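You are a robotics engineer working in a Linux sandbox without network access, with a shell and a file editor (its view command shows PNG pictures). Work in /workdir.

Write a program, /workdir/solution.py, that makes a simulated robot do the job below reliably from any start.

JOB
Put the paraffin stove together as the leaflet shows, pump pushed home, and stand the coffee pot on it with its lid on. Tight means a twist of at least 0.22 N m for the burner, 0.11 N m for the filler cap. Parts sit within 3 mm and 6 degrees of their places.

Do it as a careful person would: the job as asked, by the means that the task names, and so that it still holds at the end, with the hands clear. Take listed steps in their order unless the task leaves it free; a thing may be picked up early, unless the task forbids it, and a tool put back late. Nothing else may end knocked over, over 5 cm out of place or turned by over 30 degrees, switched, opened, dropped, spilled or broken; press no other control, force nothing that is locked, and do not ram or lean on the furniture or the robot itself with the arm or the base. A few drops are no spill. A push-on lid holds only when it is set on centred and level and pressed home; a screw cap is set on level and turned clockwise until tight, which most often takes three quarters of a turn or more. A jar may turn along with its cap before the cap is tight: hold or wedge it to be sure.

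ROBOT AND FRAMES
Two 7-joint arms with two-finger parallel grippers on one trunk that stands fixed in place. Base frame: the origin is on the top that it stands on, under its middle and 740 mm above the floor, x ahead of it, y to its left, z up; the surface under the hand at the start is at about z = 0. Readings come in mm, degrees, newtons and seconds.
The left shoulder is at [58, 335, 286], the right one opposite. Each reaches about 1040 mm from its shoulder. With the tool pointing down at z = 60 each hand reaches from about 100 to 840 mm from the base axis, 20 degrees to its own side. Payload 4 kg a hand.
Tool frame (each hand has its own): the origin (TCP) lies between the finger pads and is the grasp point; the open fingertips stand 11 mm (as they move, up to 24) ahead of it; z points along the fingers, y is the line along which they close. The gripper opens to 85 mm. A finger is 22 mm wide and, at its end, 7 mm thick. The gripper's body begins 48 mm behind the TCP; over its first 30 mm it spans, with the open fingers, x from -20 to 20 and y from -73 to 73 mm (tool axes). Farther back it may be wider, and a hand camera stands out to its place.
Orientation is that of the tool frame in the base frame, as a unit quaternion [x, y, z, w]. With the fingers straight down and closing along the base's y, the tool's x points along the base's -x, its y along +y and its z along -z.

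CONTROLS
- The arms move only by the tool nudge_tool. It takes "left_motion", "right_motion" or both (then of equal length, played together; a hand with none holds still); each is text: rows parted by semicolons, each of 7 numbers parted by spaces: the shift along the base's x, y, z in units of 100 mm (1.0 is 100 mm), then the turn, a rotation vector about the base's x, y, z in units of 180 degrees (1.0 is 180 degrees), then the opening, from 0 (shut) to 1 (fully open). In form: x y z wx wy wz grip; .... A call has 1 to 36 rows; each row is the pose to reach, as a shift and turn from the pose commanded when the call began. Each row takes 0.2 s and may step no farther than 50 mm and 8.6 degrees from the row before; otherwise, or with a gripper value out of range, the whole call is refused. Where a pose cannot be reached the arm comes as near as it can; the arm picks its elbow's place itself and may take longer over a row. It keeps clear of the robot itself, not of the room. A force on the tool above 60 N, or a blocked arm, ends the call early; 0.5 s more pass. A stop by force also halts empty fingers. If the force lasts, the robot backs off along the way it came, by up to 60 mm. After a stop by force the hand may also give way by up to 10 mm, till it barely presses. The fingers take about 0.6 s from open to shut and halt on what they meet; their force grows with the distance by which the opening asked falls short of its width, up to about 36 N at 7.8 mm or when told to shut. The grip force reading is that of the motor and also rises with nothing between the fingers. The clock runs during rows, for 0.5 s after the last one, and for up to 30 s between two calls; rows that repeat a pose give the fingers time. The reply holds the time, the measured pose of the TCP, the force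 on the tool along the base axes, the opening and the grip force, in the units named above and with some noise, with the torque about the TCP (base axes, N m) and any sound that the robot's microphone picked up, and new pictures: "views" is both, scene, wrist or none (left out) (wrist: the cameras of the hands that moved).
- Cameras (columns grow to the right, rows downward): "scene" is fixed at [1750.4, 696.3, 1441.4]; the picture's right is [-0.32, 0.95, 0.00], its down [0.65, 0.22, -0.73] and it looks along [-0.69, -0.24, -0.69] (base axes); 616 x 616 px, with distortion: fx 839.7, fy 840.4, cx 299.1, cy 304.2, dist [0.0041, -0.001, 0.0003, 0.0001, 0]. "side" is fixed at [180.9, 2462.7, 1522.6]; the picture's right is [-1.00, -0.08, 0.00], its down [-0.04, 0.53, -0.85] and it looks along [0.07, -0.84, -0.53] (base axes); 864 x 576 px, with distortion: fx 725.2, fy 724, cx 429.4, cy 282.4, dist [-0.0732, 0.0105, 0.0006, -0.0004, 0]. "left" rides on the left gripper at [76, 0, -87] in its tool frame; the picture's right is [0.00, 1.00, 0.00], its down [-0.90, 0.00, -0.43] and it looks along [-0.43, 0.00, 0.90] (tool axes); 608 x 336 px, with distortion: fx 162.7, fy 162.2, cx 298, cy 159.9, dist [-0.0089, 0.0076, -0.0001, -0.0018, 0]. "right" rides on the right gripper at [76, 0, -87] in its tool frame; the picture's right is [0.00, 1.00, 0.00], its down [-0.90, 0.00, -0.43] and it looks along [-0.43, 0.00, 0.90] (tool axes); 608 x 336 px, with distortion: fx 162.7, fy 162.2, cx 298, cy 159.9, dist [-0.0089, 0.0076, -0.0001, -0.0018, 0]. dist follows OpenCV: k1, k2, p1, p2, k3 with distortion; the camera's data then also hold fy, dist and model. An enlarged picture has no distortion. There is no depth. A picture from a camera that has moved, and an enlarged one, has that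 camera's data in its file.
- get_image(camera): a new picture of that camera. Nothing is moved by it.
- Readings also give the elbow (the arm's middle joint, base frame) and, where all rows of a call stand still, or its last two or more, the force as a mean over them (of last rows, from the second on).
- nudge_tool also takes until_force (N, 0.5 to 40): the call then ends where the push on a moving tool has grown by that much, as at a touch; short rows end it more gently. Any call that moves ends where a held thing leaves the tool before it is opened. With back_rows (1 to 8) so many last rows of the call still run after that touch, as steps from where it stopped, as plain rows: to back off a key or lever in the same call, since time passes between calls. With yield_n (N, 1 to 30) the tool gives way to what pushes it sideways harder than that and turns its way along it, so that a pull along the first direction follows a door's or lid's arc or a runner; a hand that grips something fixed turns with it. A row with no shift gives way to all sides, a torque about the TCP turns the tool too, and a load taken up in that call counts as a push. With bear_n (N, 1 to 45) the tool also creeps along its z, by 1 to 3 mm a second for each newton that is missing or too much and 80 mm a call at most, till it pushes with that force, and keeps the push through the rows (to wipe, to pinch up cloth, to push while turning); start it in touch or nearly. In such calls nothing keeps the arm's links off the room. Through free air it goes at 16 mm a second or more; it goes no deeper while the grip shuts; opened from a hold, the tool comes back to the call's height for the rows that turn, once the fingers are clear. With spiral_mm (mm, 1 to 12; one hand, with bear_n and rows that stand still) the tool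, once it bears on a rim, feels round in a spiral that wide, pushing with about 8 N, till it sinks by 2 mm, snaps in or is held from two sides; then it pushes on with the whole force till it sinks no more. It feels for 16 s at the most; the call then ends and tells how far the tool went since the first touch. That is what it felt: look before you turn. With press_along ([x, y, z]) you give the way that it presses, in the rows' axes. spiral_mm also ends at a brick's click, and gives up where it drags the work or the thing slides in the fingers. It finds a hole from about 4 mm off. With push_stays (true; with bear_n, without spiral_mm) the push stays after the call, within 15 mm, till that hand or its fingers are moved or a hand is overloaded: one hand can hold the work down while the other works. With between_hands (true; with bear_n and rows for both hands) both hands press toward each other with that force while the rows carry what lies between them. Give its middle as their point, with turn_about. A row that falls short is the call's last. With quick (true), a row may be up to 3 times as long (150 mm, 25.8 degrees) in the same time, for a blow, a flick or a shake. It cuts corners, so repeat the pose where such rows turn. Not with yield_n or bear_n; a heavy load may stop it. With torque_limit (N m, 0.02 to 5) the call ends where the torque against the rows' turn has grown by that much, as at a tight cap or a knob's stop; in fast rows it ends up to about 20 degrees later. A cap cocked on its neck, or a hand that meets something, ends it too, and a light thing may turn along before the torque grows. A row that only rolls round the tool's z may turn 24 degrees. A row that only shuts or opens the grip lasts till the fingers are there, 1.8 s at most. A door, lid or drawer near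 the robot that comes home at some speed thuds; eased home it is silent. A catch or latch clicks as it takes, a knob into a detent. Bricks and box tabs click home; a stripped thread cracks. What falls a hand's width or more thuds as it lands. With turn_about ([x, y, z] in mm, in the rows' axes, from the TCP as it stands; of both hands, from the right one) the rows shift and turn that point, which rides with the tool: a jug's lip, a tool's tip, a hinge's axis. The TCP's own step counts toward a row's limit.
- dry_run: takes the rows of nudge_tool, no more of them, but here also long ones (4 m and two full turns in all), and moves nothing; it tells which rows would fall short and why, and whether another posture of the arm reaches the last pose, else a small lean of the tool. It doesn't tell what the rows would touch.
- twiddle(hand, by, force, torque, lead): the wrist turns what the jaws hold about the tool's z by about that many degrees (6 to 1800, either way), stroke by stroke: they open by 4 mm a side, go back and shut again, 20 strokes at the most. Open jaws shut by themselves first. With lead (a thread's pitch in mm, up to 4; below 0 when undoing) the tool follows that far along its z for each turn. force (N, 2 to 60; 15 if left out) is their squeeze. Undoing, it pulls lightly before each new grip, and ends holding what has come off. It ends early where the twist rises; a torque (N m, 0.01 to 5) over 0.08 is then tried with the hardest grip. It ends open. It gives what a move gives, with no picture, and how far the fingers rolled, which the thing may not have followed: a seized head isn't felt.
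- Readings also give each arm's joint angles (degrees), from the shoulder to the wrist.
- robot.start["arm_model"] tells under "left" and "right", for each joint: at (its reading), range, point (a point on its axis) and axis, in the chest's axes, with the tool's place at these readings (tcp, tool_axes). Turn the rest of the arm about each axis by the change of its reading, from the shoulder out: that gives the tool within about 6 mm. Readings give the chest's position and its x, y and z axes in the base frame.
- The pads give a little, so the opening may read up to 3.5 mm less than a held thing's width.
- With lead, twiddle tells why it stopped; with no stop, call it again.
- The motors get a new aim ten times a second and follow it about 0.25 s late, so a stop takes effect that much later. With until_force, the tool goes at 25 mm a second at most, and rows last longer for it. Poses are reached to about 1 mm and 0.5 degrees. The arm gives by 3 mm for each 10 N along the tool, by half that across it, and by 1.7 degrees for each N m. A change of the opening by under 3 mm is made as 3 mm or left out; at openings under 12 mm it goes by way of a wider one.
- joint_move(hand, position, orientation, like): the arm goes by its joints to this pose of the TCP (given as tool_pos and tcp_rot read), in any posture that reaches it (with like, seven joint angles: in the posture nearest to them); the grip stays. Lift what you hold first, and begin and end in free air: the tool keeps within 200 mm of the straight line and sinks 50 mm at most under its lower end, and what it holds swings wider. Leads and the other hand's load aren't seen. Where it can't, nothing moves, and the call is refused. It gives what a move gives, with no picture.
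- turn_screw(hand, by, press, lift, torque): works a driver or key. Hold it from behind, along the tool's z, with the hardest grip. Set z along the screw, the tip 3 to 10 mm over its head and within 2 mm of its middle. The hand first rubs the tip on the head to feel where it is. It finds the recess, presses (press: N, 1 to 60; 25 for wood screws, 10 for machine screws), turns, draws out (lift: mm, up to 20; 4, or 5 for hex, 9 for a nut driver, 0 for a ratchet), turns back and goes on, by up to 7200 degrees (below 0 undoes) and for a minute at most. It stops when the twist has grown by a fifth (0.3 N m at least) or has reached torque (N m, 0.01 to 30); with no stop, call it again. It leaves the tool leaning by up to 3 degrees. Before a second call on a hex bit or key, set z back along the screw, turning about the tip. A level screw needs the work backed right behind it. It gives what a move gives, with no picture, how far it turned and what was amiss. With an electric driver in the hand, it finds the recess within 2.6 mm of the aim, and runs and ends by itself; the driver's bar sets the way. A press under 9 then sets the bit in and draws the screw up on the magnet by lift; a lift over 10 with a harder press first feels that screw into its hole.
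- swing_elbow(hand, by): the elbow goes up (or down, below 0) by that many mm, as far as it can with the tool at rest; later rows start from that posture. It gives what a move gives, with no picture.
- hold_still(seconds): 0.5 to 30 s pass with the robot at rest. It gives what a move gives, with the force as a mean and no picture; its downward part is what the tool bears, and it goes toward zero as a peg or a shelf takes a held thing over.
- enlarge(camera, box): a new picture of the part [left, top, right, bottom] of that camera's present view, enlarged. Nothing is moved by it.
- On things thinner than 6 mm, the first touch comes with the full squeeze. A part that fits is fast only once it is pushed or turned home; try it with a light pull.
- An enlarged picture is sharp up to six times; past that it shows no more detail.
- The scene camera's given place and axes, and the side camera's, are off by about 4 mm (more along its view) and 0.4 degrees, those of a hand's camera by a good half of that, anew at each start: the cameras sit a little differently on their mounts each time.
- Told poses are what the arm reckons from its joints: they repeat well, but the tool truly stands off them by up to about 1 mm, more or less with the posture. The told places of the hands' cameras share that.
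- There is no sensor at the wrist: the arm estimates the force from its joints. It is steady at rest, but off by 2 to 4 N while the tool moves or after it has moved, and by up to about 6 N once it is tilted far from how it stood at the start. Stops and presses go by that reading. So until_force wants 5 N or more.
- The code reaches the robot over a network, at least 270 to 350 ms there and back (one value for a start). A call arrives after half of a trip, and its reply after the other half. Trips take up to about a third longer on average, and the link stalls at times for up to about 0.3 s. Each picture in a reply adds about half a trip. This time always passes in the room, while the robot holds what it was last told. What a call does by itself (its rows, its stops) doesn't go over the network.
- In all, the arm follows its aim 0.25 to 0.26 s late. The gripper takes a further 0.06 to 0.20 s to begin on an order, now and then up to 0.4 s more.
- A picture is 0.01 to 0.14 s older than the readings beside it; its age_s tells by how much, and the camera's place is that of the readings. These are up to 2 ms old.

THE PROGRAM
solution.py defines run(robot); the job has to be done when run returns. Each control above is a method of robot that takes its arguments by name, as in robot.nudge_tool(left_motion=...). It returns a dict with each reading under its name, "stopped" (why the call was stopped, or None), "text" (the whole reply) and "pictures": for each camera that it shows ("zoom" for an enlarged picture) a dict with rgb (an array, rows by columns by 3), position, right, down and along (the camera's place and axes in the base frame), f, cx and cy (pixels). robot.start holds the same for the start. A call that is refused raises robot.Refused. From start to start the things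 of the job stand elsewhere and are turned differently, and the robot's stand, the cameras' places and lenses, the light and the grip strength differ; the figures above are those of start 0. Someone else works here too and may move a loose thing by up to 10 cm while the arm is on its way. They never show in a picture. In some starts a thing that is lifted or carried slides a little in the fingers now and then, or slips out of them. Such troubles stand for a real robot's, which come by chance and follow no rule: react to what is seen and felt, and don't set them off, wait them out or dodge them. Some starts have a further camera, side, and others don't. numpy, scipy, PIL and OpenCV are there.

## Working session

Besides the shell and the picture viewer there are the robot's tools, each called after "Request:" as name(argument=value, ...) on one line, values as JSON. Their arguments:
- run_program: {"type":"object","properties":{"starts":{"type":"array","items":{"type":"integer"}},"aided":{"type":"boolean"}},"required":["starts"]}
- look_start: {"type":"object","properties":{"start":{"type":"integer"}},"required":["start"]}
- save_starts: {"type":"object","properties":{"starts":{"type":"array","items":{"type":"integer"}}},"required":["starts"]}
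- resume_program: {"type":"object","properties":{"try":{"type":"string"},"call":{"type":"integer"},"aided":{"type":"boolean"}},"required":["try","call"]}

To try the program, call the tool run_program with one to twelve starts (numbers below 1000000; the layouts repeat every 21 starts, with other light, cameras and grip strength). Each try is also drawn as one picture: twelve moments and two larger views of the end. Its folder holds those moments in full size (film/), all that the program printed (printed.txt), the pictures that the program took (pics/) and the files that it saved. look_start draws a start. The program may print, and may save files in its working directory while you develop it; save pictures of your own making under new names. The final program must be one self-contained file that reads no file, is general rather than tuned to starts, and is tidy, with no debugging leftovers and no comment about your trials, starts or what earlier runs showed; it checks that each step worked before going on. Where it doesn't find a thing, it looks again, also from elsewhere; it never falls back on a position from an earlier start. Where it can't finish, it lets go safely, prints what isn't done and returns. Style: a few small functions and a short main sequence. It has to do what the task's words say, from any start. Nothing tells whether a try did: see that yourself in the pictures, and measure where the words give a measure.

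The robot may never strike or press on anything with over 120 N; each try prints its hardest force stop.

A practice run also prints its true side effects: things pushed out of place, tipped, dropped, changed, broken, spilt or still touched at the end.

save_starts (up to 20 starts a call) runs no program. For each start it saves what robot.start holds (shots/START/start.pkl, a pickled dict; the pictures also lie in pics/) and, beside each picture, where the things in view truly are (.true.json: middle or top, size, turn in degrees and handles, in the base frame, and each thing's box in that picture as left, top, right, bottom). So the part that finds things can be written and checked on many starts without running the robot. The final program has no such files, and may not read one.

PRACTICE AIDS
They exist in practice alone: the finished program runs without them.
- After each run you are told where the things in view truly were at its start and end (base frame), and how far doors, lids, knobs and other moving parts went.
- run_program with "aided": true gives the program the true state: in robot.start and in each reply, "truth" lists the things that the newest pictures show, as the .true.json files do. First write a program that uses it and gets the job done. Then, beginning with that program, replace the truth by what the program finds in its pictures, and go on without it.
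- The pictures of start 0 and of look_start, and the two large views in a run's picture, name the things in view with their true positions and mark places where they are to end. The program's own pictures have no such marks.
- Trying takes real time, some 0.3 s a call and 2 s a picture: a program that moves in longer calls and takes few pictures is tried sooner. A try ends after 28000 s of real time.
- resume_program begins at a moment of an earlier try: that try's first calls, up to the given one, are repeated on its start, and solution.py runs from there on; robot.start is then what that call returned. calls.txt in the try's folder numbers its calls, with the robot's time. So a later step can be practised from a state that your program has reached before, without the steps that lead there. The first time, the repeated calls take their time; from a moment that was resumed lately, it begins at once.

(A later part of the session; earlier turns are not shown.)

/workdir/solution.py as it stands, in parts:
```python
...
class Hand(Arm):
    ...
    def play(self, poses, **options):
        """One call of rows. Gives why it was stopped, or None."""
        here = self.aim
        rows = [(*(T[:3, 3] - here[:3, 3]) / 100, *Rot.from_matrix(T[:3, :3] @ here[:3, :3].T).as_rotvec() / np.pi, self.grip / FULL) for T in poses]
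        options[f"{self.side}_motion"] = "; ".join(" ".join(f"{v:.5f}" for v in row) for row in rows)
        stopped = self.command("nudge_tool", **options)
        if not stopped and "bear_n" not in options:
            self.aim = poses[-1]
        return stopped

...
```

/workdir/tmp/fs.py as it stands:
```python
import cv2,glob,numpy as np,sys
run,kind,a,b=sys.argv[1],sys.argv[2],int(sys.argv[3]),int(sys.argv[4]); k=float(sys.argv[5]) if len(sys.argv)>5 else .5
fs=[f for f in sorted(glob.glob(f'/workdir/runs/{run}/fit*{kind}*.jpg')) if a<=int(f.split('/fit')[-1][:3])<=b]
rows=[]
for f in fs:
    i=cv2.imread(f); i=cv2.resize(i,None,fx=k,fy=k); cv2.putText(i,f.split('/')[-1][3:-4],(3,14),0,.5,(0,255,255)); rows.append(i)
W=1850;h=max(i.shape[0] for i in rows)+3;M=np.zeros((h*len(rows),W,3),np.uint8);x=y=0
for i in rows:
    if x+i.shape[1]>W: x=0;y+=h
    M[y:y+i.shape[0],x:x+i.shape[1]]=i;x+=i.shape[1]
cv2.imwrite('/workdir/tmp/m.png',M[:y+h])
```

Request:
run_program(starts=[269,270,272,273,277,281,282,285,286])

```text
start 269: the program ran to its end; ended at 2180 s after 865 calls; force stops 0; side effects: none; picture: runs/037_start269/film.png
truly, at the start (base frame, mm): stove tank middle [171.0, -87.0, 52.0], turned -179.0 degrees; pump plunger middle [176.0, -265.0, 20.0], turned -6.0 degrees; spirit cup middle [443.0, -84.0, 7.0], turned -35.0 degrees; small burner cap middle [443.0, -321.0, 10.0], turned -91.0 degrees; large burner cap middle [271.0, -272.0, 14.0], turned -142.0 degrees; stove leg middle [346.0, 62.0, 99.0], turned 147.0 degrees; stove leg middle [373.0, 104.0, 99.0], turned 147.0 degrees; stove leg middle [400.0, 147.0, 99.0], turned 147.0 degrees; pot ring middle [286.0, 324.0, 5.0], turned 106.0 degrees; copper coffee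 pot middle [346.0, -520.0, 46.0], turned 124.0 degrees; coffee pot lid middle [392.0, -209.0, 21.0], turned 153.0 degrees; filler cap middle [204.0, 159.0, 9.0], turned 144.0 degrees; burner middle [412.0, -37.0, 20.0], turned -97.0 degrees; leg stand middle [368.0, 108.0, 23.0], turned -123.0 degrees; stove leaflet middle [618.0, -319.0, 133.0], turned -91.0 degrees
truly, at the end (base frame, mm): stove tank middle [237.0, -54.0, 52.0], turned -44.0 degrees; spirit cup middle [239.0, -56.0, 97.0], turned 55.0 degrees; small burner cap middle [239.0, -56.0, 147.0], turned 45.0 degrees; large burner cap middle [239.0, -56.0, 151.0], turned -140.0 degrees; stove leg middle [223.0, -118.0, 102.0], turned -103.0 degrees; stove leg middle [193.0, -11.0, 102.0], turned 137.0 degrees; stove leg middle [301.0, -38.0, 102.0], turned 16.0 degrees; pot ring middle [240.0, -55.0, 181.0], turned 60.0 degrees; copper coffee pot middle [240.0, -56.0, 232.0], turned -43.0 degrees; coffee pot lid middle [240.0, -56.0, 287.0], turned -87.0 degrees; filler cap middle [190.0, -73.0, 87.0], turned 176.0 degrees; burner middle [239.0, -56.0, 122.0], turned -120.0 degrees
Trying again: the right hand found no clear way.
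Trying again: the right hand found no clear way.
Trying again: the right hand found no clear way.
The stove is put together and the pot stands on it with its lid on.

start 270: the program ran to its end; ended at 1989 s after 782 calls; force stops 0; side effects: none; picture: runs/037_start270/film.png
truly, at the start (base frame, mm): stove tank middle [348.0, 294.0, 52.0], turned 126.0 degrees; pump plunger middle [641.0, 348.0, 20.0], turned 123.0 degrees; spirit cup middle [759.0, 158.0, 7.0], turned 92.0 degrees; small burner cap middle [531.0, 225.0, 10.0], turned -53.0 degrees; large burner cap middle [450.0, 407.0, 14.0], turned 55.0 degrees; stove leg middle [198.0, 170.0, 99.0], turned -83.0 degrees; stove leg middle [148.0, 164.0, 99.0], turned -83.0 degrees; stove leg middle [99.0, 159.0, 99.0], turned -83.0 degrees; pot ring middle [232.0, -140.0, 5.0], turned 11.0 degrees; copper coffee pot middle [750.0, 597.0, 46.0], turned -88.0 degrees; coffee pot lid middle [504.0, 547.0, 21.0], turned 45.0 degrees; filler cap middle [273.0, 126.0, 9.0], turned 42.0 degrees; burner middle [439.0, -11.0, 20.0], turned 24.0 degrees; stove leaflet middle [336.0, 649.0, 133.0], turned 50.0 degrees; burner peg middle [361.0, 71.0, 12.0], turned 45.0 degrees; leg stand middle [149.0, 159.0, 23.0], turned 7.0 degrees
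truly, at the end (base frame, mm): stove tank middle [576.0, 76.0, 52.0], turned 45.0 degrees; pump plunger middle [631.0, 131.0, 38.0], turned 135.0 degrees; spirit cup middle [579.0, 78.0, 97.0], turned 63.0 degrees; small burner cap middle [579.0, 78.0, 147.0], turned 157.0 degrees; large burner cap middle [578.0, 78.0, 151.0], turned 83.0 degrees; stove leg middle [641.0, 62.0, 102.0], turned -15.0 degrees; stove leg middle [533.0, 32.0, 102.0], turned -135.0 degrees; stove leg middle [562.0, 140.0, 102.0], turned 105.0 degrees; pot ring middle [580.0, 78.0, 181.0], turned 117.0 degrees; copper coffee pot middle [579.0, 79.0, 232.0], turned 47.0 degrees; coffee pot lid middle [579.0, 79.0, 287.0], turned -27.0 degrees; filler cap middle [594.0, 28.0, 87.0], turned 87.0 degrees; burner middle [578.0, 78.0, 122.0], turned 103.0 degrees
The stove is put together and the pot stands on it with its lid on.

start 272: the program ran to its end; ended at 2465 s after 1012 calls; force stops 0; side effects: none; picture: runs/037_start272/film.png
truly, at the start (base frame, mm): stove tank middle [466.0, 280.0, 52.0], turned -61.0 degrees; pump plunger middle [611.0, 473.0, 20.0], turned 100.0 degrees; spirit cup middle [700.0, 144.0, 7.0], turned -87.0 degrees; small burner cap middle [505.0, 455.0, 10.0], turned -143.0 degrees; large burner cap middle [605.0, 190.0, 14.0], turned 143.0 degrees; stove leg middle [254.0, 99.0, 99.0], turned -75.0 degrees; stove leg middle [205.0, 86.0, 99.0], turned -75.0 degrees; stove leg middle [157.0, 73.0, 99.0], turned -75.0 degrees; pot ring middle [157.0, -140.0, 5.0], turned -138.0 degrees; copper coffee pot middle [765.0, 602.0, 46.0], turned 10.0 degrees; coffee pot lid middle [440.0, 507.0, 21.0], turned 43.0 degrees; filler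 cap middle [411.0, 24.0, 9.0], turned 147.0 degrees; burner middle [384.0, -38.0, 20.0], turned 46.0 degrees; stove leaflet middle [333.0, 652.0, 133.0], turned 50.0 degrees; burner peg middle [361.0, 71.0, 12.0], turned 45.0 degrees; leg stand middle [207.0, 80.0, 23.0], turned 15.0 degrees
truly, at the end (base frame, mm): stove tank middle [536.0, 55.0, 52.0], turned 45.0 degrees; pump plunger middle [592.0, 111.0, 38.0], turned -55.0 degrees; spirit cup middle [538.0, 57.0, 97.0], turned 124.0 degrees; small burner cap middle [538.0, 57.0, 147.0], turned 5.0 degrees; large burner cap middle [538.0, 57.0, 151.0], turned -81.0 degrees; stove leg middle [601.0, 40.0, 102.0], turned -15.0 degrees; stove leg middle [493.0, 11.0, 102.0], turned -135.0 degrees; stove leg middle [522.0, 119.0, 102.0], turned 105.0 degrees; pot ring middle [540.0, 58.0, 181.0], turned 3.0 degrees; copper coffee pot middle [540.0, 56.0, 232.0], turned 46.0 degrees; coffee pot lid middle [540.0, 56.0, 287.0], turned 73.0 degrees; filler cap middle [554.0, 7.0, 87.0], turned -117.0 degrees; burner middle [538.0, 57.0, 122.0], turned -138.0 degrees
Trying again: the ring is not seen in the middle of its place.
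Trying again: the ring doesn't sit in its place.
Trying again: the ring is not seen in the middle of its place.
Trying again: the ring is not seen in the middle of its place.
Trying again: the ring is not seen in the middle of its place.
The stove is put together and the pot stands on it with its lid on.

start 273: the program ran to its end; ended at 2347 s after 940 calls; force stops 0; side effects: none; picture: runs/037_start273/film.png
truly, at the start (base frame, mm): stove tank middle [403.0, 166.0, 52.0], turned -133.0 degrees; pump plunger middle [76.0, 101.0, 20.0], turned -41.0 degrees; spirit cup middle [248.0, 300.0, 7.0], turned 10.0 degrees; small burner cap middle [189.0, 192.0, 10.0], turned 76.0 degrees; large burner cap middle [145.0, 245.0, 14.0], turned 88.0 degrees; stove leg middle [532.0, 258.0, 99.0], turned 131.0 degrees; stove leg middle [570.0, 290.0, 99.0], turned 131.0 degrees; stove leg middle [608.0, 323.0, 99.0], turned 131.0 degrees; pot ring middle [644.0, 503.0, 5.0], turned 38.0 degrees; copper coffee pot middle [80.0, -123.0, 46.0], turned 43.0 degrees; coffee pot lid middle [257.0, -14.0, 21.0], turned -116.0 degrees; filler cap middle [282.0, 452.0, 9.0], turned -176.0 degrees; burner middle [537.0, 418.0, 20.0], turned 13.0 degrees; stove leaflet middle [399.0, -204.0, 133.0], turned -139.0 degrees; burner peg middle [382.0, 389.0, 12.0], turned -135.0 degrees; leg stand middle [566.0, 295.0, 23.0], turned -139.0 degrees
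truly, at the end (base frame, mm): stove tank middle [404.0, 166.0, 52.0], turned -133.0 degrees; pump plunger middle [352.0, 110.0, 38.0], turned 137.0 degrees; spirit cup middle [402.0, 165.0, 97.0], turned -1.0 degrees; small burner cap middle [402.0, 165.0, 147.0], turned -105.0 degrees; large burner cap middle [403.0, 164.0, 151.0], turned 90.0 degrees; stove leg middle [340.0, 178.0, 102.0], turned 167.0 degrees; stove leg middle [447.0, 211.0, 102.0], turned 47.0 degrees; stove leg middle [422.0, 103.0, 102.0], turned -73.0 degrees; pot ring middle [402.0, 162.0, 181.0], turned 134.0 degrees; copper coffee pot middle [404.0, 163.0, 232.0], turned -129.0 degrees; coffee pot lid middle [404.0, 162.0, 287.0], turned 176.0 degrees; filler cap middle [385.0, 213.0, 87.0], turned 114.0 degrees; burner middle [403.0, 165.0, 122.0], turned 59.0 degrees
Trying again: the filler cap slipped out of the fingers.
Trying again: the filler cap slipped out of the fingers.
Trying again: the filler cap lies the other way round.
Trying again: the left hand missed the ring.
Trying again: the ring is not seen in the middle of its place.
The stove is put together and the pot stands on it with its lid on.

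start 277: the program ran to its end; ended at 2069 s after 777 calls; force stops 0; side effects: none; picture: runs/037_start277/film.png
truly, at the start (base frame, mm): stove tank middle [510.0, 225.0, 52.0], turned 137.0 degrees; pump plunger middle [628.0, 360.0, 20.0], turned 132.0 degrees; spirit cup middle [202.0, 266.0, 7.0], turned -6.0 degrees; small burner cap middle [763.0, 314.0, 10.0], turned 103.0 degrees; large burner cap middle [618.0, 133.0, 14.0], turned 63.0 degrees; stove leg middle [213.0, 92.0, 99.0], turned -36.0 degrees; stove leg middle [183.0, 52.0, 99.0], turned -36.0 degrees; stove leg middle [154.0, 11.0, 99.0], turned -36.0 degrees; pot ring middle [269.0, -177.0, 5.0], turned -17.0 degrees; copper coffee pot middle [612.0, 560.0, 46.0], turned 88.0 degrees; coffee pot lid middle [375.0, 378.0, 21.0], turned -19.0 degrees; filler cap middle [67.0, 82.0, 9.0], turned 92.0 degrees; burner middle [236.0, -148.0, 30.0], turned 86.0 degrees; burner peg middle [361.0, 71.0, 12.0], turned 45.0 degrees; leg stand middle [188.0, 49.0, 23.0], turned 54.0 degrees; stove leaflet middle [284.0, 596.0, 133.0], turned 46.0 degrees
truly, at the end (base frame, mm): stove tank middle [417.0, -39.0, 52.0], turned 0.0 degrees; pump plunger middle [496.0, -39.0, 38.0], turned 95.0 degrees; spirit cup middle [420.0, -40.0, 97.0], turned 116.0 degrees; small burner cap middle [420.0, -38.0, 147.0], turned 55.0 degrees; large burner cap middle [420.0, -39.0, 151.0], turned 2.0 degrees; stove leg middle [453.0, -95.0, 102.0], turned -60.0 degrees; stove leg middle [356.0, -40.0, 102.0], turned -180.0 degrees; stove leg middle [452.0, 17.0, 102.0], turned 60.0 degrees; pot ring middle [421.0, -39.0, 181.0], turned 82.0 degrees; copper coffee pot middle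 [421.0, -39.0, 232.0], turned 0.0 degrees; coffee pot lid middle [421.0, -39.0, 287.0], turned 116.0 degrees; filler cap middle [396.0, -85.0, 87.0], turned 172.0 degrees; burner middle [420.0, -39.0, 122.0], turned -179.0 degrees
The stove is put together and the pot stands on it with its lid on.

start 281: the program ran to its end; ended at 2608 s after 1031 calls; force stops 0; side effects: stove leg2 is still touched; picture: runs/037_start281/film.png
truly, at the start (base frame, mm): stove tank middle [244.0, 237.0, 52.0], turned -161.0 degrees; pump plunger middle [330.0, 26.0, 20.0], turned 23.0 degrees; spirit cup middle [468.0, 223.0, 7.0], turned 114.0 degrees; small burner cap middle [252.0, -72.0, 10.0], turned -23.0 degrees; large burner cap middle [543.0, 273.0, 14.0], turned 88.0 degrees; stove leg middle [356.0, 431.0, 99.0], turned 153.0 degrees; stove leg middle [378.0, 475.0, 99.0], turned 153.0 degrees; stove leg middle [401.0, 520.0, 99.0], turned 153.0 degrees; pot ring middle [407.0, 714.0, 5.0], turned -174.0 degrees; copper coffee pot middle [443.0, -185.0, 46.0], turned -59.0 degrees; coffee pot lid middle [490.0, 50.0, 21.0], turned 29.0 degrees; filler cap middle [484.0, 441.0, 9.0], turned -123.0 degrees; burner middle [376.0, 601.0, 20.0], turned -39.0 degrees; pump rest middle [331.0, 27.0, 11.0], turned -68.0 degrees; stove leaflet middle [689.0, 107.0, 133.0], turned -91.0 degrees; leg stand middle [373.0, 478.0, 23.0], turned -117.0 degrees
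truly, at the end (base frame, mm): stove tank middle [157.0, 84.0, 52.0], turned -45.0 degrees; pump plunger middle [211.0, 29.0, 38.0], turned -135.0 degrees; spirit cup middle [159.0, 81.0, 97.0], turned -75.0 degrees; small burner cap middle [159.0, 82.0, 147.0], turned -75.0 degrees; large burner cap middle [159.0, 82.0, 151.0], turned -31.0 degrees; stove leg middle [356.0, 431.0, 99.0], turned 153.0 degrees; stove leg middle [378.0, 475.0, 99.0], turned 153.0 degrees; stove leg middle [416.0, -77.0, 323.0], turned 0.0 degrees; pot ring middle [407.0, 714.0, 5.0], turned -174.0 degrees; copper coffee pot middle [443.0, -185.0, 46.0], turned -59.0 degrees; coffee pot lid middle [490.0, 50.0, 21.0], turned 29.0 degrees; filler cap middle [109.0, 67.0, 87.0], turned 172.0 degrees; burner middle [159.0, 82.0, 122.0], turned -50.0 degrees; pump rest middle [335.0, 30.0, 11.0], turned -68.0 degrees; stove leaflet middle [689.0, 107.0, 133.0], turned -91.0 degrees
Trying again: the filler cap is not where it was.
Trying again: the leg slipped out of the fingers.
Trying again: the leg slipped out of the fingers.
Trying again: the leg slipped out of the fingers.
Trying again: the right hand missed the leg.
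Trying again: the left hand missed the leg.
Trying again: the left hand missed the leg.
Trying again: the leg has slid in the fingers.
Trying again: there is no room to put the leg down.
Trying again: there is no room to put the leg down.
Trying again: there is no room to put the leg down.
Stopped: 10 tries failed. Not fitted: leg, leg, leg, ring, pot, lid.

start 282: the program ran to its end; ended at 2019 s after 827 calls; force stops 0; side effects: none; picture: runs/037_start282/film.png
truly, at the start (base frame, mm): stove tank middle [447.0, -33.0, 52.0], turned -16.0 degrees; pump plunger middle [717.0, -103.0, 20.0], turned 90.0 degrees; spirit cup middle [817.0, -153.0, 7.0], turned -34.0 degrees; small burner cap middle [613.0, -239.0, 10.0], turned 127.0 degrees; large burner cap middle [611.0, -113.0, 14.0], turned 152.0 degrees; stove leg middle [416.0, 171.0, 99.0], turned -91.0 degrees; stove leg middle [366.0, 172.0, 99.0], turned -91.0 degrees; stove leg middle [316.0, 173.0, 99.0], turned -91.0 degrees; pot ring middle [60.0, -152.0, 5.0], turned -88.0 degrees; copper coffee pot middle [872.0, 91.0, 46.0], turned 171.0 degrees; coffee pot lid middle [658.0, 106.0, 21.0], turned 14.0 degrees; filler cap middle [225.0, 8.0, 9.0], turned -127.0 degrees; burner middle [554.0, -180.0, 20.0], turned 93.0 degrees; leg stand middle [366.0, 166.0, 23.0], turned -1.0 degrees; burner peg middle [305.0, -105.0, 12.0], turned 0.0 degrees; stove leaflet middle [684.0, 294.0, 133.0], turned -1.0 degrees
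truly, at the end (base frame, mm): stove tank middle [447.0, -31.0, 52.0], turned -17.0 degrees; pump plunger middle [521.0, -53.0, 38.0], turned -107.0 degrees; spirit cup middle [450.0, -31.0, 97.0], turned 41.0 degrees; small burner cap middle [450.0, -31.0, 147.0], turned 158.0 degrees; large burner cap middle [449.0, -32.0, 151.0], turned -46.0 degrees; stove leg middle [465.0, -94.0, 102.0], turned -77.0 degrees; stove leg middle [388.0, -13.0, 102.0], turned 163.0 degrees; stove leg middle [496.0, 13.0, 102.0], turned 43.0 degrees; pot ring middle [450.0, -31.0, 181.0], turned -164.0 degrees; copper coffee pot middle [450.0, -33.0, 232.0], turned -16.0 degrees; coffee pot lid middle [451.0, -32.0, 287.0], turned 104.0 degrees; filler cap middle [413.0, -69.0, 87.0], turned -11.0 degrees; burner middle [449.0, -32.0, 122.0], turned 101.0 degrees
Trying again: the small cap slipped out of the fingers.
Trying again: the large cap slipped out of the fingers.
The stove is put together and the pot stands on it with its lid on.

start 285: the program ran to its end; ended at 2272 s after 935 calls; force stops 0; side effects: none; picture: runs/037_start285/film.png
truly, at the start (base frame, mm): stove tank middle [464.0, -3.0, 52.0], turned -98.0 degrees; pump plunger middle [684.0, -231.0, 20.0], turned 85.0 degrees; spirit cup middle [640.0, -121.0, 7.0], turned 157.0 degrees; small burner cap middle [445.0, -201.0, 10.0], turned -49.0 degrees; large burner cap middle [548.0, 147.0, 14.0], turned 110.0 degrees; stove leg middle [252.0, 76.0, 99.0], turned -70.0 degrees; stove leg middle [205.0, 59.0, 99.0], turned -70.0 degrees; stove leg middle [158.0, 41.0, 99.0], turned -70.0 degrees; pot ring middle [169.0, -161.0, 5.0], turned -82.0 degrees; copper coffee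 pot middle [960.0, -34.0, 46.0], turned 94.0 degrees; coffee pot lid middle [668.0, 59.0, 21.0], turned 121.0 degrees; filler cap middle [402.0, 269.0, 9.0], turned -135.0 degrees; burner middle [148.0, -175.0, 23.0], turned -77.0 degrees; pump rest middle [683.0, -230.0, 11.0], turned -6.0 degrees; burner peg middle [305.0, -105.0, 12.0], turned 0.0 degrees; leg stand middle [207.0, 53.0, 23.0], turned 20.0 degrees
truly, at the end (base frame, mm): stove tank middle [462.0, -1.0, 52.0], turned -98.0 degrees; pump plunger middle [450.0, -77.0, 38.0], turned -8.0 degrees; spirit cup middle [461.0, -3.0, 97.0], turned -61.0 degrees; small burner cap middle [461.0, -4.0, 147.0], turned 66.0 degrees; large burner cap middle [461.0, -3.0, 151.0], turned -158.0 degrees; stove leg middle [401.0, -27.0, 102.0], turned -158.0 degrees; stove leg middle [471.0, 61.0, 102.0], turned 82.0 degrees; stove leg middle [512.0, -43.0, 102.0], turned -38.0 degrees; pot ring middle [462.0, -2.0, 181.0], turned 45.0 degrees; copper coffee pot middle [462.0, -3.0, 232.0], turned -98.0 degrees; coffee pot lid middle [463.0, -3.0, 287.0], turned 24.0 degrees; filler cap middle [419.0, 27.0, 87.0], turned -16.0 degrees; burner middle [461.0, -3.0, 122.0], turned 134.0 degrees
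Trying again: the pot is not seen in the middle of its place.
The stove is put together and the pot stands on it with its lid on.

start 286: the program ran to its end; ended at 2428 s after 990 calls; force stops 0; side effects: none; picture: runs/037_start286/film.png
truly, at the start (base frame, mm): stove tank middle [553.0, -9.0, 52.0], turned -18.0 degrees; pump plunger middle [823.0, -10.0, 20.0], turned 113.0 degrees; spirit cup middle [662.0, -253.0, 7.0], turned -145.0 degrees; small burner cap middle [732.0, -72.0, 10.0], turned 142.0 degrees; large burner cap middle [465.0, 163.0, 14.0], turned -70.0 degrees; stove leg middle [382.0, 123.0, 99.0], turned -91.0 degrees; stove leg middle [332.0, 124.0, 99.0], turned -91.0 degrees; stove leg middle [282.0, 125.0, 99.0], turned -91.0 degrees; pot ring middle [215.0, -82.0, 5.0], turned -93.0 degrees; copper coffee pot middle [1002.0, -1.0, 46.0], turned 78.0 degrees; coffee pot lid middle [750.0, 105.0, 21.0], turned -6.0 degrees; filler cap middle [657.0, -179.0, 9.0], turned -165.0 degrees; burner middle [740.0, -167.0, 20.0], turned -4.0 degrees; burner peg middle [405.0, -105.0, 12.0], turned 0.0 degrees; leg stand middle [332.0, 118.0, 23.0], turned -1.0 degrees; stove leaflet middle [809.0, 304.0, 133.0], turned -9.0 degrees
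truly, at the end (base frame, mm): stove tank middle [564.0, -7.0, 52.0], turned -23.0 degrees; pump plunger middle [635.0, -37.0, 38.0], turned -113.0 degrees; spirit cup middle [567.0, -7.0, 97.0], turned -108.0 degrees; small burner cap middle [567.0, -7.0, 147.0], turned 136.0 degrees; large burner cap middle [567.0, -8.0, 151.0], turned -24.0 degrees; stove leg middle [574.0, -72.0, 102.0], turned -83.0 degrees; stove leg middle [508.0, 19.0, 102.0], turned 157.0 degrees; stove leg middle [618.0, 31.0, 102.0], turned 37.0 degrees; pot ring middle [567.0, -7.0, 181.0], turned 64.0 degrees; copper coffee pot middle [567.0, -8.0, 232.0], turned -24.0 degrees; coffee pot lid middle [567.0, -7.0, 287.0], turned -14.0 degrees; filler cap middle [526.0, -40.0, 87.0], turned -95.0 degrees; burner middle [567.0, -8.0, 122.0], turned 0.0 degrees
Trying again: the spirit cup is not where it was.
Trying again: the ring is not seen in the middle of its place.
Trying again: the left hand didn't get where it should.
Trying again: the pot has slid in the fingers.
Trying again: the pot is not where it was.
The stove is put together and the pot stands on it with its lid on.
```

```bash
cd /workdir; cp solution.py tmp/solution_037.py; awk '/^###### leg/{f=1} f' runs/037_start281/log.txt | grep -v -E "^#[0-9]+ .*(enlarge|joint_move)" | cut -c1-170 | sed -e 's/T=\[[^]]*\]//' -e 's/nudge_tool//' -e 's/moved.*//' | head -150
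```

```text
###### leg
plan leg left 0.4 grasp 9 first 0.3 None
#675 t=1738.5   L p=[159.8, 80.2, 247.1] F=[1.8, 0.2, -1.1]  w=85.2 g=0.1 
   located leg 0.69 [375.79 533.72  17.68] ypr [153.4   -2.68  -0.08] 
#679 t=1749.0   L p=[388.9, 527.1, 252.4] F=[1.6, -0.9, 0.9]  w=18.0 g=0.0 
#680 t=1750.1   L p=[387.2, 527.2, 223.8] F=[0.4, 0.4, 0.7]  w=18.0 g=0.0 
   located leg 0.69 [375.63 533.74  18.02] ypr [153.42  -2.7   -0.04] 
#682 t=1751.9   L p=[387.3, 527.5, 224.5] F=[0.6, 0.4, 0.5]  w=18.0 g=0.1 
#683 t=1754.6  {'until_force': 12} L p=[386.2, 528.8, 182.0] F=[1.0, -0.7, 0.3]  w=18.0 g=0.0 
#684 t=1756.1   L p=[386.1, 528.7, 182.4] F=[0.9, -1.0, 0.7]  w=4.0 g=34.5 
#685 t=1758.3   L p=[385.6, 528.9, 242.7] F=[0.9, -0.6, -1.5]  w=4.0 g=34.5 
!!!! FAILED the leg slipped out of the fingers
   located leg 0.05 [318.21 125.82  -9.99] ypr [29.3  17.12 -9.97] 
   located leg 0.18 [240.05 133.57 147.68] ypr [ 78.99   6.32 150.72] 
   located leg 0.14 [330.24 167.9  146.43] ypr [  81.32    7.31 -177.02] 
#700 t=1826.2   L p=[222.9, 612.5, 594.2] F=[1.4, 0.4, 0.1]  w=84.8 g=0.0 
#702 t=1830.9   R p=[252.0, 91.8, 500.2] F=[0.2, 0.9, -0.6]  w=85.2 g=0.0 
detect leg
   votes [1.7  1.53 1.38 0.71]
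   located leg 0.43 [314.38 159.    10.28] ypr [-8.05  8.71 92.34] 
   located leg 0.57 [313.55 153.35   6.84] ypr [171.71   0.57 -89.47] 
   located leg 0.57 [313.5  153.36   6.53] ypr [171.7   -0.56 -89.16] 
###### leg
plan leg right 38.1 grasp 149 first 18.9 None
   located leg 0.68 [313.44 153.95   7.69] ypr [171.63  -0.67 -89.07] 
#772 t=1983.2   R p=[294.0, 14.7, 100.7] F=[1.5, 1.1, 0.6]  w=24.0 g=0.0 
#773 t=1984.3   R p=[295.6, 24.3, 74.9] F=[-1.3, 0.3, 1.9]  w=24.0 g=0.0 
   located leg 0.64 [313.41 153.81   8.02] ypr [171.69  -0.1  -89.6 ] 
#775 t=1986.2   R p=[294.3, 22.5, 74.2] F=[-1.5, 1.0, 1.4]  w=24.0 g=0.1 
#776 t=1988.9  {'until_force': 12} R p=[296.4, 35.8, 34.6] F=[-0.8, 0.7, 1.3]  w=24.0 g=0.1 
#777 t=1990.4   R p=[296.4, 35.7, 34.6] F=[-0.6, 0.5, 1.3]  w=9.6 g=37.6 
#778 t=1992.2   R p=[296.4, 35.0, 81.8] F=[0.1, -0.7, -0.2]  w=0.0 g=31.2 stopped in row 6 (right hand): the held thing left the tool; the 
!!!! FAILED the leg slipped out of the fingers
#779 t=1993.8   R p=[296.6, 35.0, 81.9] F=[0.2, -0.3, 0.1]  w=24.0 g=0.1 
#780 t=1995.6   R p=[292.9, 14.0, 149.2] F=[-1.0, 2.1, -0.7]  w=24.0 g=0.0 
   located leg 0.61 [302.24 151.54   7.36] ypr [179.8   -0.24 -89.74] 
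   located leg 0.61 [302.24 151.55   7.34] ypr [179.8   -0.28 -89.72] 
###### leg
plan leg right 38.0 grasp 149 first 18.8 None
#788 t=2020.9   R p=[327.0, 15.2, 187.7] F=[-0.4, 1.8, 0.8]  w=85.2 g=0.0 
   located leg 0.66 [302.52 152.1    8.47] ypr [179.6   -0.38 -89.64] 
#792 t=2034.3   R p=[302.3, 10.4, 99.5] F=[-1.1, 0.3, 1.4]  w=23.6 g=0.1 
#793 t=2035.5   R p=[302.5, 20.0, 74.2] F=[-1.4, -0.3, 0.7]  w=23.6 g=0.0 
   located leg 0.63 [302.31 152.19   8.29] ypr [179.6   -0.62 -89.34] 
#795 t=2037.3   R p=[302.4, 20.0, 74.7] F=[-1.3, -0.1, 1.0]  w=23.6 g=0.0 
#796 t=2040.1  {'until_force': 12} R p=[301.8, 32.8, 35.0] F=[-0.3, 0.3, 2.7]  w=23.6 g=0.1 
#797 t=2041.6   R p=[301.8, 32.7, 34.8] F=[-0.5, 0.4, 2.7]  w=9.6 g=37.7 
#798 t=2043.3   R p=[302.0, 32.7, 71.6] F=[-0.3, 1.5, 1.1]  w=0.0 g=30.5 stopped in row 5 (right hand): the held thing left the tool; the co
!!!! FAILED the leg slipped out of the fingers
#799 t=2044.8   R p=[302.0, 32.9, 71.6] F=[0.1, 1.5, 1.2]  w=24.0 g=0.1 
#800 t=2046.7   R p=[302.1, 11.8, 138.6] F=[-0.7, 1.0, 0.2]  w=24.0 g=0.1 
   located leg 0.63 [301.59 150.32   7.84] ypr [-179.97    0.    -89.98] 
   located leg 0.63 [301.59 150.32   7.84] ypr [-179.97   -0.01  -89.98] 
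###### leg
plan leg right 37.8 grasp 89 first 18.5 None
#808 t=2070.7   R p=[327.0, 16.5, 187.9] F=[0.5, 0.6, -0.2]  w=85.2 g=0.1 
   located leg 0.58 [301.76 150.47   8.6 ] ypr [179.93   0.29 -90.02] 
#811 t=2082.6   R p=[301.9, 48.5, 100.2] F=[-1.9, 0.3, -0.9]  w=24.0 g=0.1 
#812 t=2083.7   R p=[301.2, 57.7, 73.5] F=[-1.8, 0.8, -0.1]  w=24.0 g=0.1 
   located leg 0.65 [301.65 150.61   9.53] ypr [179.92  -1.11 -90.27] 
#814 t=2085.6   R p=[302.3, 57.4, 74.5] F=[-1.7, 0.9, 0.7]  w=24.0 g=0.1 
#815 t=2088.3  {'until_force': 12} R p=[304.1, 70.4, 38.8] F=[-1.8, -2.7, 11.2]  w=24.4 g=0.5 
#816 t=2090.2   R p=[303.3, 48.5, 101.4] F=[0.4, 1.2, 0.1]  w=24.0 g=0.0 
!!!! FAILED the right hand missed the leg
#817 t=2092.1   R p=[304.7, 26.9, 168.2] F=[-0.8, -0.1, 1.9]  w=24.0 g=0.1 
   located leg 0.61 [297.15 150.33   8.28] ypr [-178.19    0.21  -89.97] 
   located leg 0.60 [297.15 150.33   8.28] ypr [-178.18    0.24  -89.97] 
###### leg
plan leg left 39.7 grasp 90 first 20.2 None
   located leg 0.71 [298.42 150.89   7.08] ypr [-178.6    -1.77  -88.27] 
#831 t=2134.7   L p=[301.2, 25.1, 90.3] F=[2.1, -1.1, 0.4]  w=24.0 g=0.0 
#832 t=2135.7   L p=[303.3, 43.7, 69.8] F=[2.3, 0.0, 1.2]  w=24.0 g=0.1 
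   located leg 0.71 [298.36 152.11  10.79] ypr [-178.61   -3.49  -88.89] 
#834 t=2137.7   L p=[304.4, 45.1, 71.6] F=[1.9, 0.3, 1.1]  w=24.0 g=0.1 
   located leg 0.64 [298.29 151.25   7.53] ypr [-178.59   -2.97  -88.74] 
#836 t=2139.6   L p=[304.7, 44.1, 68.8] F=[1.2, 0.0, 0.7]  w=24.0 g=0.0 
   located leg 0.70 [298.46 151.66  11.81] ypr [-178.64   -4.26  -89.9 ] 
#838 t=2141.5   L p=[305.3, 43.0, 70.7] F=[1.0, -0.6, 0.6]  w=24.0 g=0.1 
#839 t=2144.2  {'until_force': 12} L p=[302.1, 67.7, 37.0] F=[2.8, -0.2, 0.2]  w=24.0 g=0.1 
#840 t=2145.6   L p=[302.1, 67.8, 36.9] F=[2.7, -0.1, 0.4]  w=0.0 g=30.7 
#841 t=2147.3   L p=[302.1, 67.8, 36.8] F=[2.6, 0.0, 0.2]  w=24.0 g=0.1 
#842 t=2149.2   L p=[307.6, 26.9, 93.9] F=[1.9, 1.1, 0.6]  w=24.0 g=0.0 
!!!! FAILED the left hand missed the leg
#843 t=2151.2   L p=[312.9, -13.9, 150.7] F=[2.4, -0.7, 0.3]  w=24.0 g=0.1 
   located leg 0.47 [290.97 149.39  13.1 ] ypr [-176.72    9.57  -93.36] 
   located leg 0.49 [290.93 149.46  13.37] ypr [-176.83   11.21  -93.61] 
   located leg 0.49 [290.92 149.46  13.33] ypr [-176.81   11.11  -93.57] 
#857 t=2206.6   L p=[222.6, 613.5, 594.4] F=[1.9, -0.4, 1.4]  w=85.2 g=0.1 
#859 t=2211.6   R p=[274.8, 70.0, 500.2] F=[-1.8, 1.5, 1.4]  w=85.2 g=0.1 
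detect leg
   votes [1.96 1.21 1.05 0.76]
   located leg 0.54 [291.13 150.19  12.72] ypr [-176.57    4.84  -93.12] 
   located leg 0.56 [291.09 149.9   12.63] ypr [-176.88   10.76  -93.17] 
###### leg
plan leg left 43.4 grasp 151 first 19.3 None
   located leg 0.67 [291.91 147.35  13.73] ypr [-177.06   10.46  -92.96] 
#928 t=2350.2   L p=[287.3, -19.7, 83.7] F=[2.7, 0.1, 1.1]  w=24.0 g=0.1 
#929 t=2351.4   L p=[290.7, -4.5, 64.1] F=[2.1, -0.4, 1.2]  w=24.0 g=0.0 
   located leg 0.69 [291.7  146.95  13.84] ypr [-177.     10.31  -92.79] 
#931 t=2353.3   L p=[290.6, -4.7, 64.3] F=[2.1, -0.3, 1.2]  w=24.0 g=0.0 
#932 t=2356.2  {'until_force': 12} L p=[295.9, 21.5, 32.9] F=[5.1, -2.2, 3.2]  w=23.6 g=0.1 
#933 t=2357.5   L p=[295.4, 21.7, 32.8] F=[1.9, -0.1, 0.5]  w=0.0 g=30.3 
#934 t=2358.9   L p=[295.6, 21.6, 32.9] F=[2.7, -0.5, 0.6]  w=24.0 g=0.0 
#935 t=2360.8   L p=[287.8, -23.0, 87.0] F=[2.6, -0.2, 0.2]  w=24.0 g=0.1 
!!!! FAILED the left hand missed the leg
#936 t=2362.7   L p=[279.6, -66.8, 140.2] F=[2.4, -0.5, 0.5]  w=24.0 g=0.1 
   located leg 0.53 [290.95 149.44  13.26] ypr [-176.97    9.57  -93.47] 
   located leg 0.53 [290.94 149.44  13.31] ypr [-176.98    9.61  -93.51] 
   located leg 0.53 [290.94 149.44  13.31] ypr [-176.98    9.62  -93.52] 
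#950 t=2423.2   L p=[223.0, 612.7, 594.4] F=[2.3, -1.2, 1.6]  w=85.2 g=0.0 
detect leg
   votes [1.9  1.03 1.03 0.8 ]
   located leg 0.57 [291.06 149.97  12.25] ypr [-176.98    9.25  -93.02] 
   located leg 0.57 [290.98 150.    12.26] ypr [-176.98    9.91  -93.07] 
###### leg
plan leg right 40.5 grasp 36 first 15.4 over
   located leg 0.66 [290.9  149.29  13.43] ypr [-177.02    9.8   -93.49] 
#1016 t=2571.3   R p=[277.4, 160.5, 87.5] F=[-2.6, 1.7, 0.2]  w=23.6 g=0.1 
#1017 t=2572.3   R p=[282.3, 144.1, 65.8] F=[-1.3, 3.4, 1.3]  w=23.6 g=0.1 
   located leg 0.67 [290.97 148.92  12.71] ypr [-177.      9.41  -93.29] 
#1019 t=2574.2   R p=[282.7, 144.1, 65.0] F=[-1.5, 2.6, 1.1]  w=23.6 g=0.1 
#1020 t=2576.8  {'until_force': 12} R p=[289.8, 121.4, 30.0] F=[-1.4, 3.3, 0.2]  w=23.6 g=0.1 
#1021 t=2578.1   R p=[289.8, 121.3, 30.0] F=[-1.3, 3.4, 0.4]  w=10.0 g=37.6 
#1022 t=2580.3   R p=[289.1, 122.0, 90.1] F=[-1.9, 2.3, -0.3]  w=10.0 g=38.1 
meeting 26.8 25.1 [ 421.63 -151.01  281.72] ypr [ -0.  30. -60.]
#1025 t=2594.2   L p=[223.4, 612.7, 594.4] F=[1.8, -1.9, 1.3]  w=18.0 g=0.1 
   located leg 0.68 [ 424.47 -153.52  286.83] ypr [ -0.32  30.27 -70.76] 
!!!! FAILED the leg has slid in the fingers
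###### leg
!!!! FAILED there is no room to put the leg down
###### leg
!!!! FAILED there is no room to put the leg down
###### leg
!!!! FAILED there is no room to put the leg down
cpu 915
```

```bash
cd /workdir; sed -n '/^#685 /,/FAILED/p' runs/037_start281/log.txt | cut -c1-330;  sed -n '/^#1022 /,$p' runs/037_start281/log.txt | cut -c1-260 | head -20; ls runs/037_start281 | grep -E "fit.*leg" | tr '\n' ' '; python3 tmp/fs.py 037_start281 leg 60 200 0.42
```

```text
#685 t=1758.3 nudge_tool  L p=[385.6, 528.9, 242.7] F=[0.9, -0.6, -1.5] T=[-0.04, 0.02, 0.02] w=4.0 g=34.5 
#686 t=1761.4 joint_move  L p=[385.5, 529.6, 439.8] F=[1.2, -0.5, -0.6] T=[-0.02, 0.31, -0.19] w=4.0 g=34.1 q=[-28, 11, 2, 70, 2, 101, -123] 
#687 t=1764.2 joint_move  L p=[391.9, 273.4, 442.8] F=[1.0, -0.4, 0.6] T=[-0.1, 0.02, -0.05] w=4.0 g=34.6 q=[4, 4, -8, 77, 2, 99, -95] 
#688 t=1766.5 joint_move  L p=[324.9, 164.7, 442.6] F=[1.2, -0.7, 0.6] T=[0.13, 0.17, -0.14] w=0.0 g=30.3 q=[15, 1, -18, 81, 1, 99, -79] heard: thud | stopped (left hand): the held thing left the tool; the commanded pose is now the measured one
!!!! FAILED the leg slipped out of the fingers
#1022 t=2580.3 nudge_tool  R p=[289.1, 122.0, 90.1] F=[-1.9, 2.3, -0.3] T=[-0.34, -0.02, 0.03] w=10.0 g=38.1 
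meeting 26.8 25.1 [ 421.63 -151.01  281.72] ypr [ -0.  30. -60.]
#1023 t=2589.0 joint_move  R p=[328.7, -43.1, 158.7] F=[-4.7, 0.3, -1.4] T=[-0.28, -0.36, -0.21] w=10.0 g=37.4 q=[31, 46, 0, 80, -20, 91, -30] 
#1024 t=2592.4 joint_move  R p=[436.0, -137.5, 307.4] F=[-2.4, -2.6, -1.3] T=[0.15, 0.31, -0.34] w=10.0 g=37.8 q=[-12, 33, 0, 103, -59, 91, -72] 
#1025 t=2594.2 nudge_tool  L p=[223.4, 612.7, 594.4] F=[1.8, -1.9, 1.3] T=[0.01, 0.06, 0.01] w=18.0 g=0.1 
#1026 t=2597.6 joint_move  L p=[469.4, 381.7, 455.6] F=[0.6, 0.1, 1.7] T=[0.04, 0.02, 0.02] w=18.0 g=0.1 q=[-28, 13, 2, 72, -30, 99, -2] 
#1027 t=2600.2 joint_move  L p=[478.1, 52.5, 384.3] F=[0.6, -1.5, 0.2] T=[-0.04, -0.01, -0.46] w=18.0 g=0.0 q=[0, 30, -1, 85, -60, 92, -5] 
#1028 t=None enlarge {'camera': 'right', 'box': [228, 134, 386, 222]} 
#1029 t=None enlarge {'camera': 'left', 'box': [213, 113, 383, 207]} 
   located leg 0.68 [ 424.47 -153.52  286.83] ypr [ -0.32  30.27 -70.76] moved [ 0.17 -6.62  0.81] ypr [  0.01   0.13 -10.58] [0.2  0.68 0.67 0.56]
!!!! FAILED the leg has slid in the fingers
###### leg
#1030 t=2605.1 joint_move  L p=[469.5, 384.5, 456.8] F=[0.9, -1.1, 1.4] T=[0.0, 0.15, -0.2] w=18.0 g=0.0 q=[-28, 13, 1, 72, -30, 99, -2] 
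#1031 t=2607.8 joint_move  L p=[223.3, 611.9, 595.0] F=[2.2, -0.6, -0.2] T=[0.0, 0.0, 0.08] w=18.0 g=0.2 q=[-57, -5, 3, 60, 0, 105, 0] 
!!!! FAILED there is no room to put the leg down
###### leg
!!!! FAILED there is no room to put the leg down
###### leg
!!!! FAILED there is no room to put the leg down
cpu 915
fit007_leg_stand.jpg fit085_leg.jpg fit086_leg.jpg fit087_leg.jpg fit088_leg.jpg fit089_leg.jpg fit090_leg.jpg fit091_leg.jpg fit092_leg.jpg fit093_leg.jpg fit094_leg.jpg fit095_leg.jpg fit096_leg.jpg fit097_leg.jpg fit098_leg.jpg fit099_leg.jpg fit100_leg.jpg fit101_leg.jpg fit102_leg.jpg fit103_leg.jpg fit104_leg.jpg fit105_leg.jpg fit106_leg.jpg fit107_leg.jpg fit108_leg.jpg fit109_leg.jpg fit110_leg.jpg fit111_leg.jpg fit112_leg.jpg fit113_leg.jpg fit114_leg.jpg fit115_leg.jpg fit116_leg.jpg fit117_leg.jpg fit118_leg.jpg fit119_leg.jpg fit120_leg.jpg fit121_leg.jpg fit122_leg.jpg fit123_leg.jpg 
```

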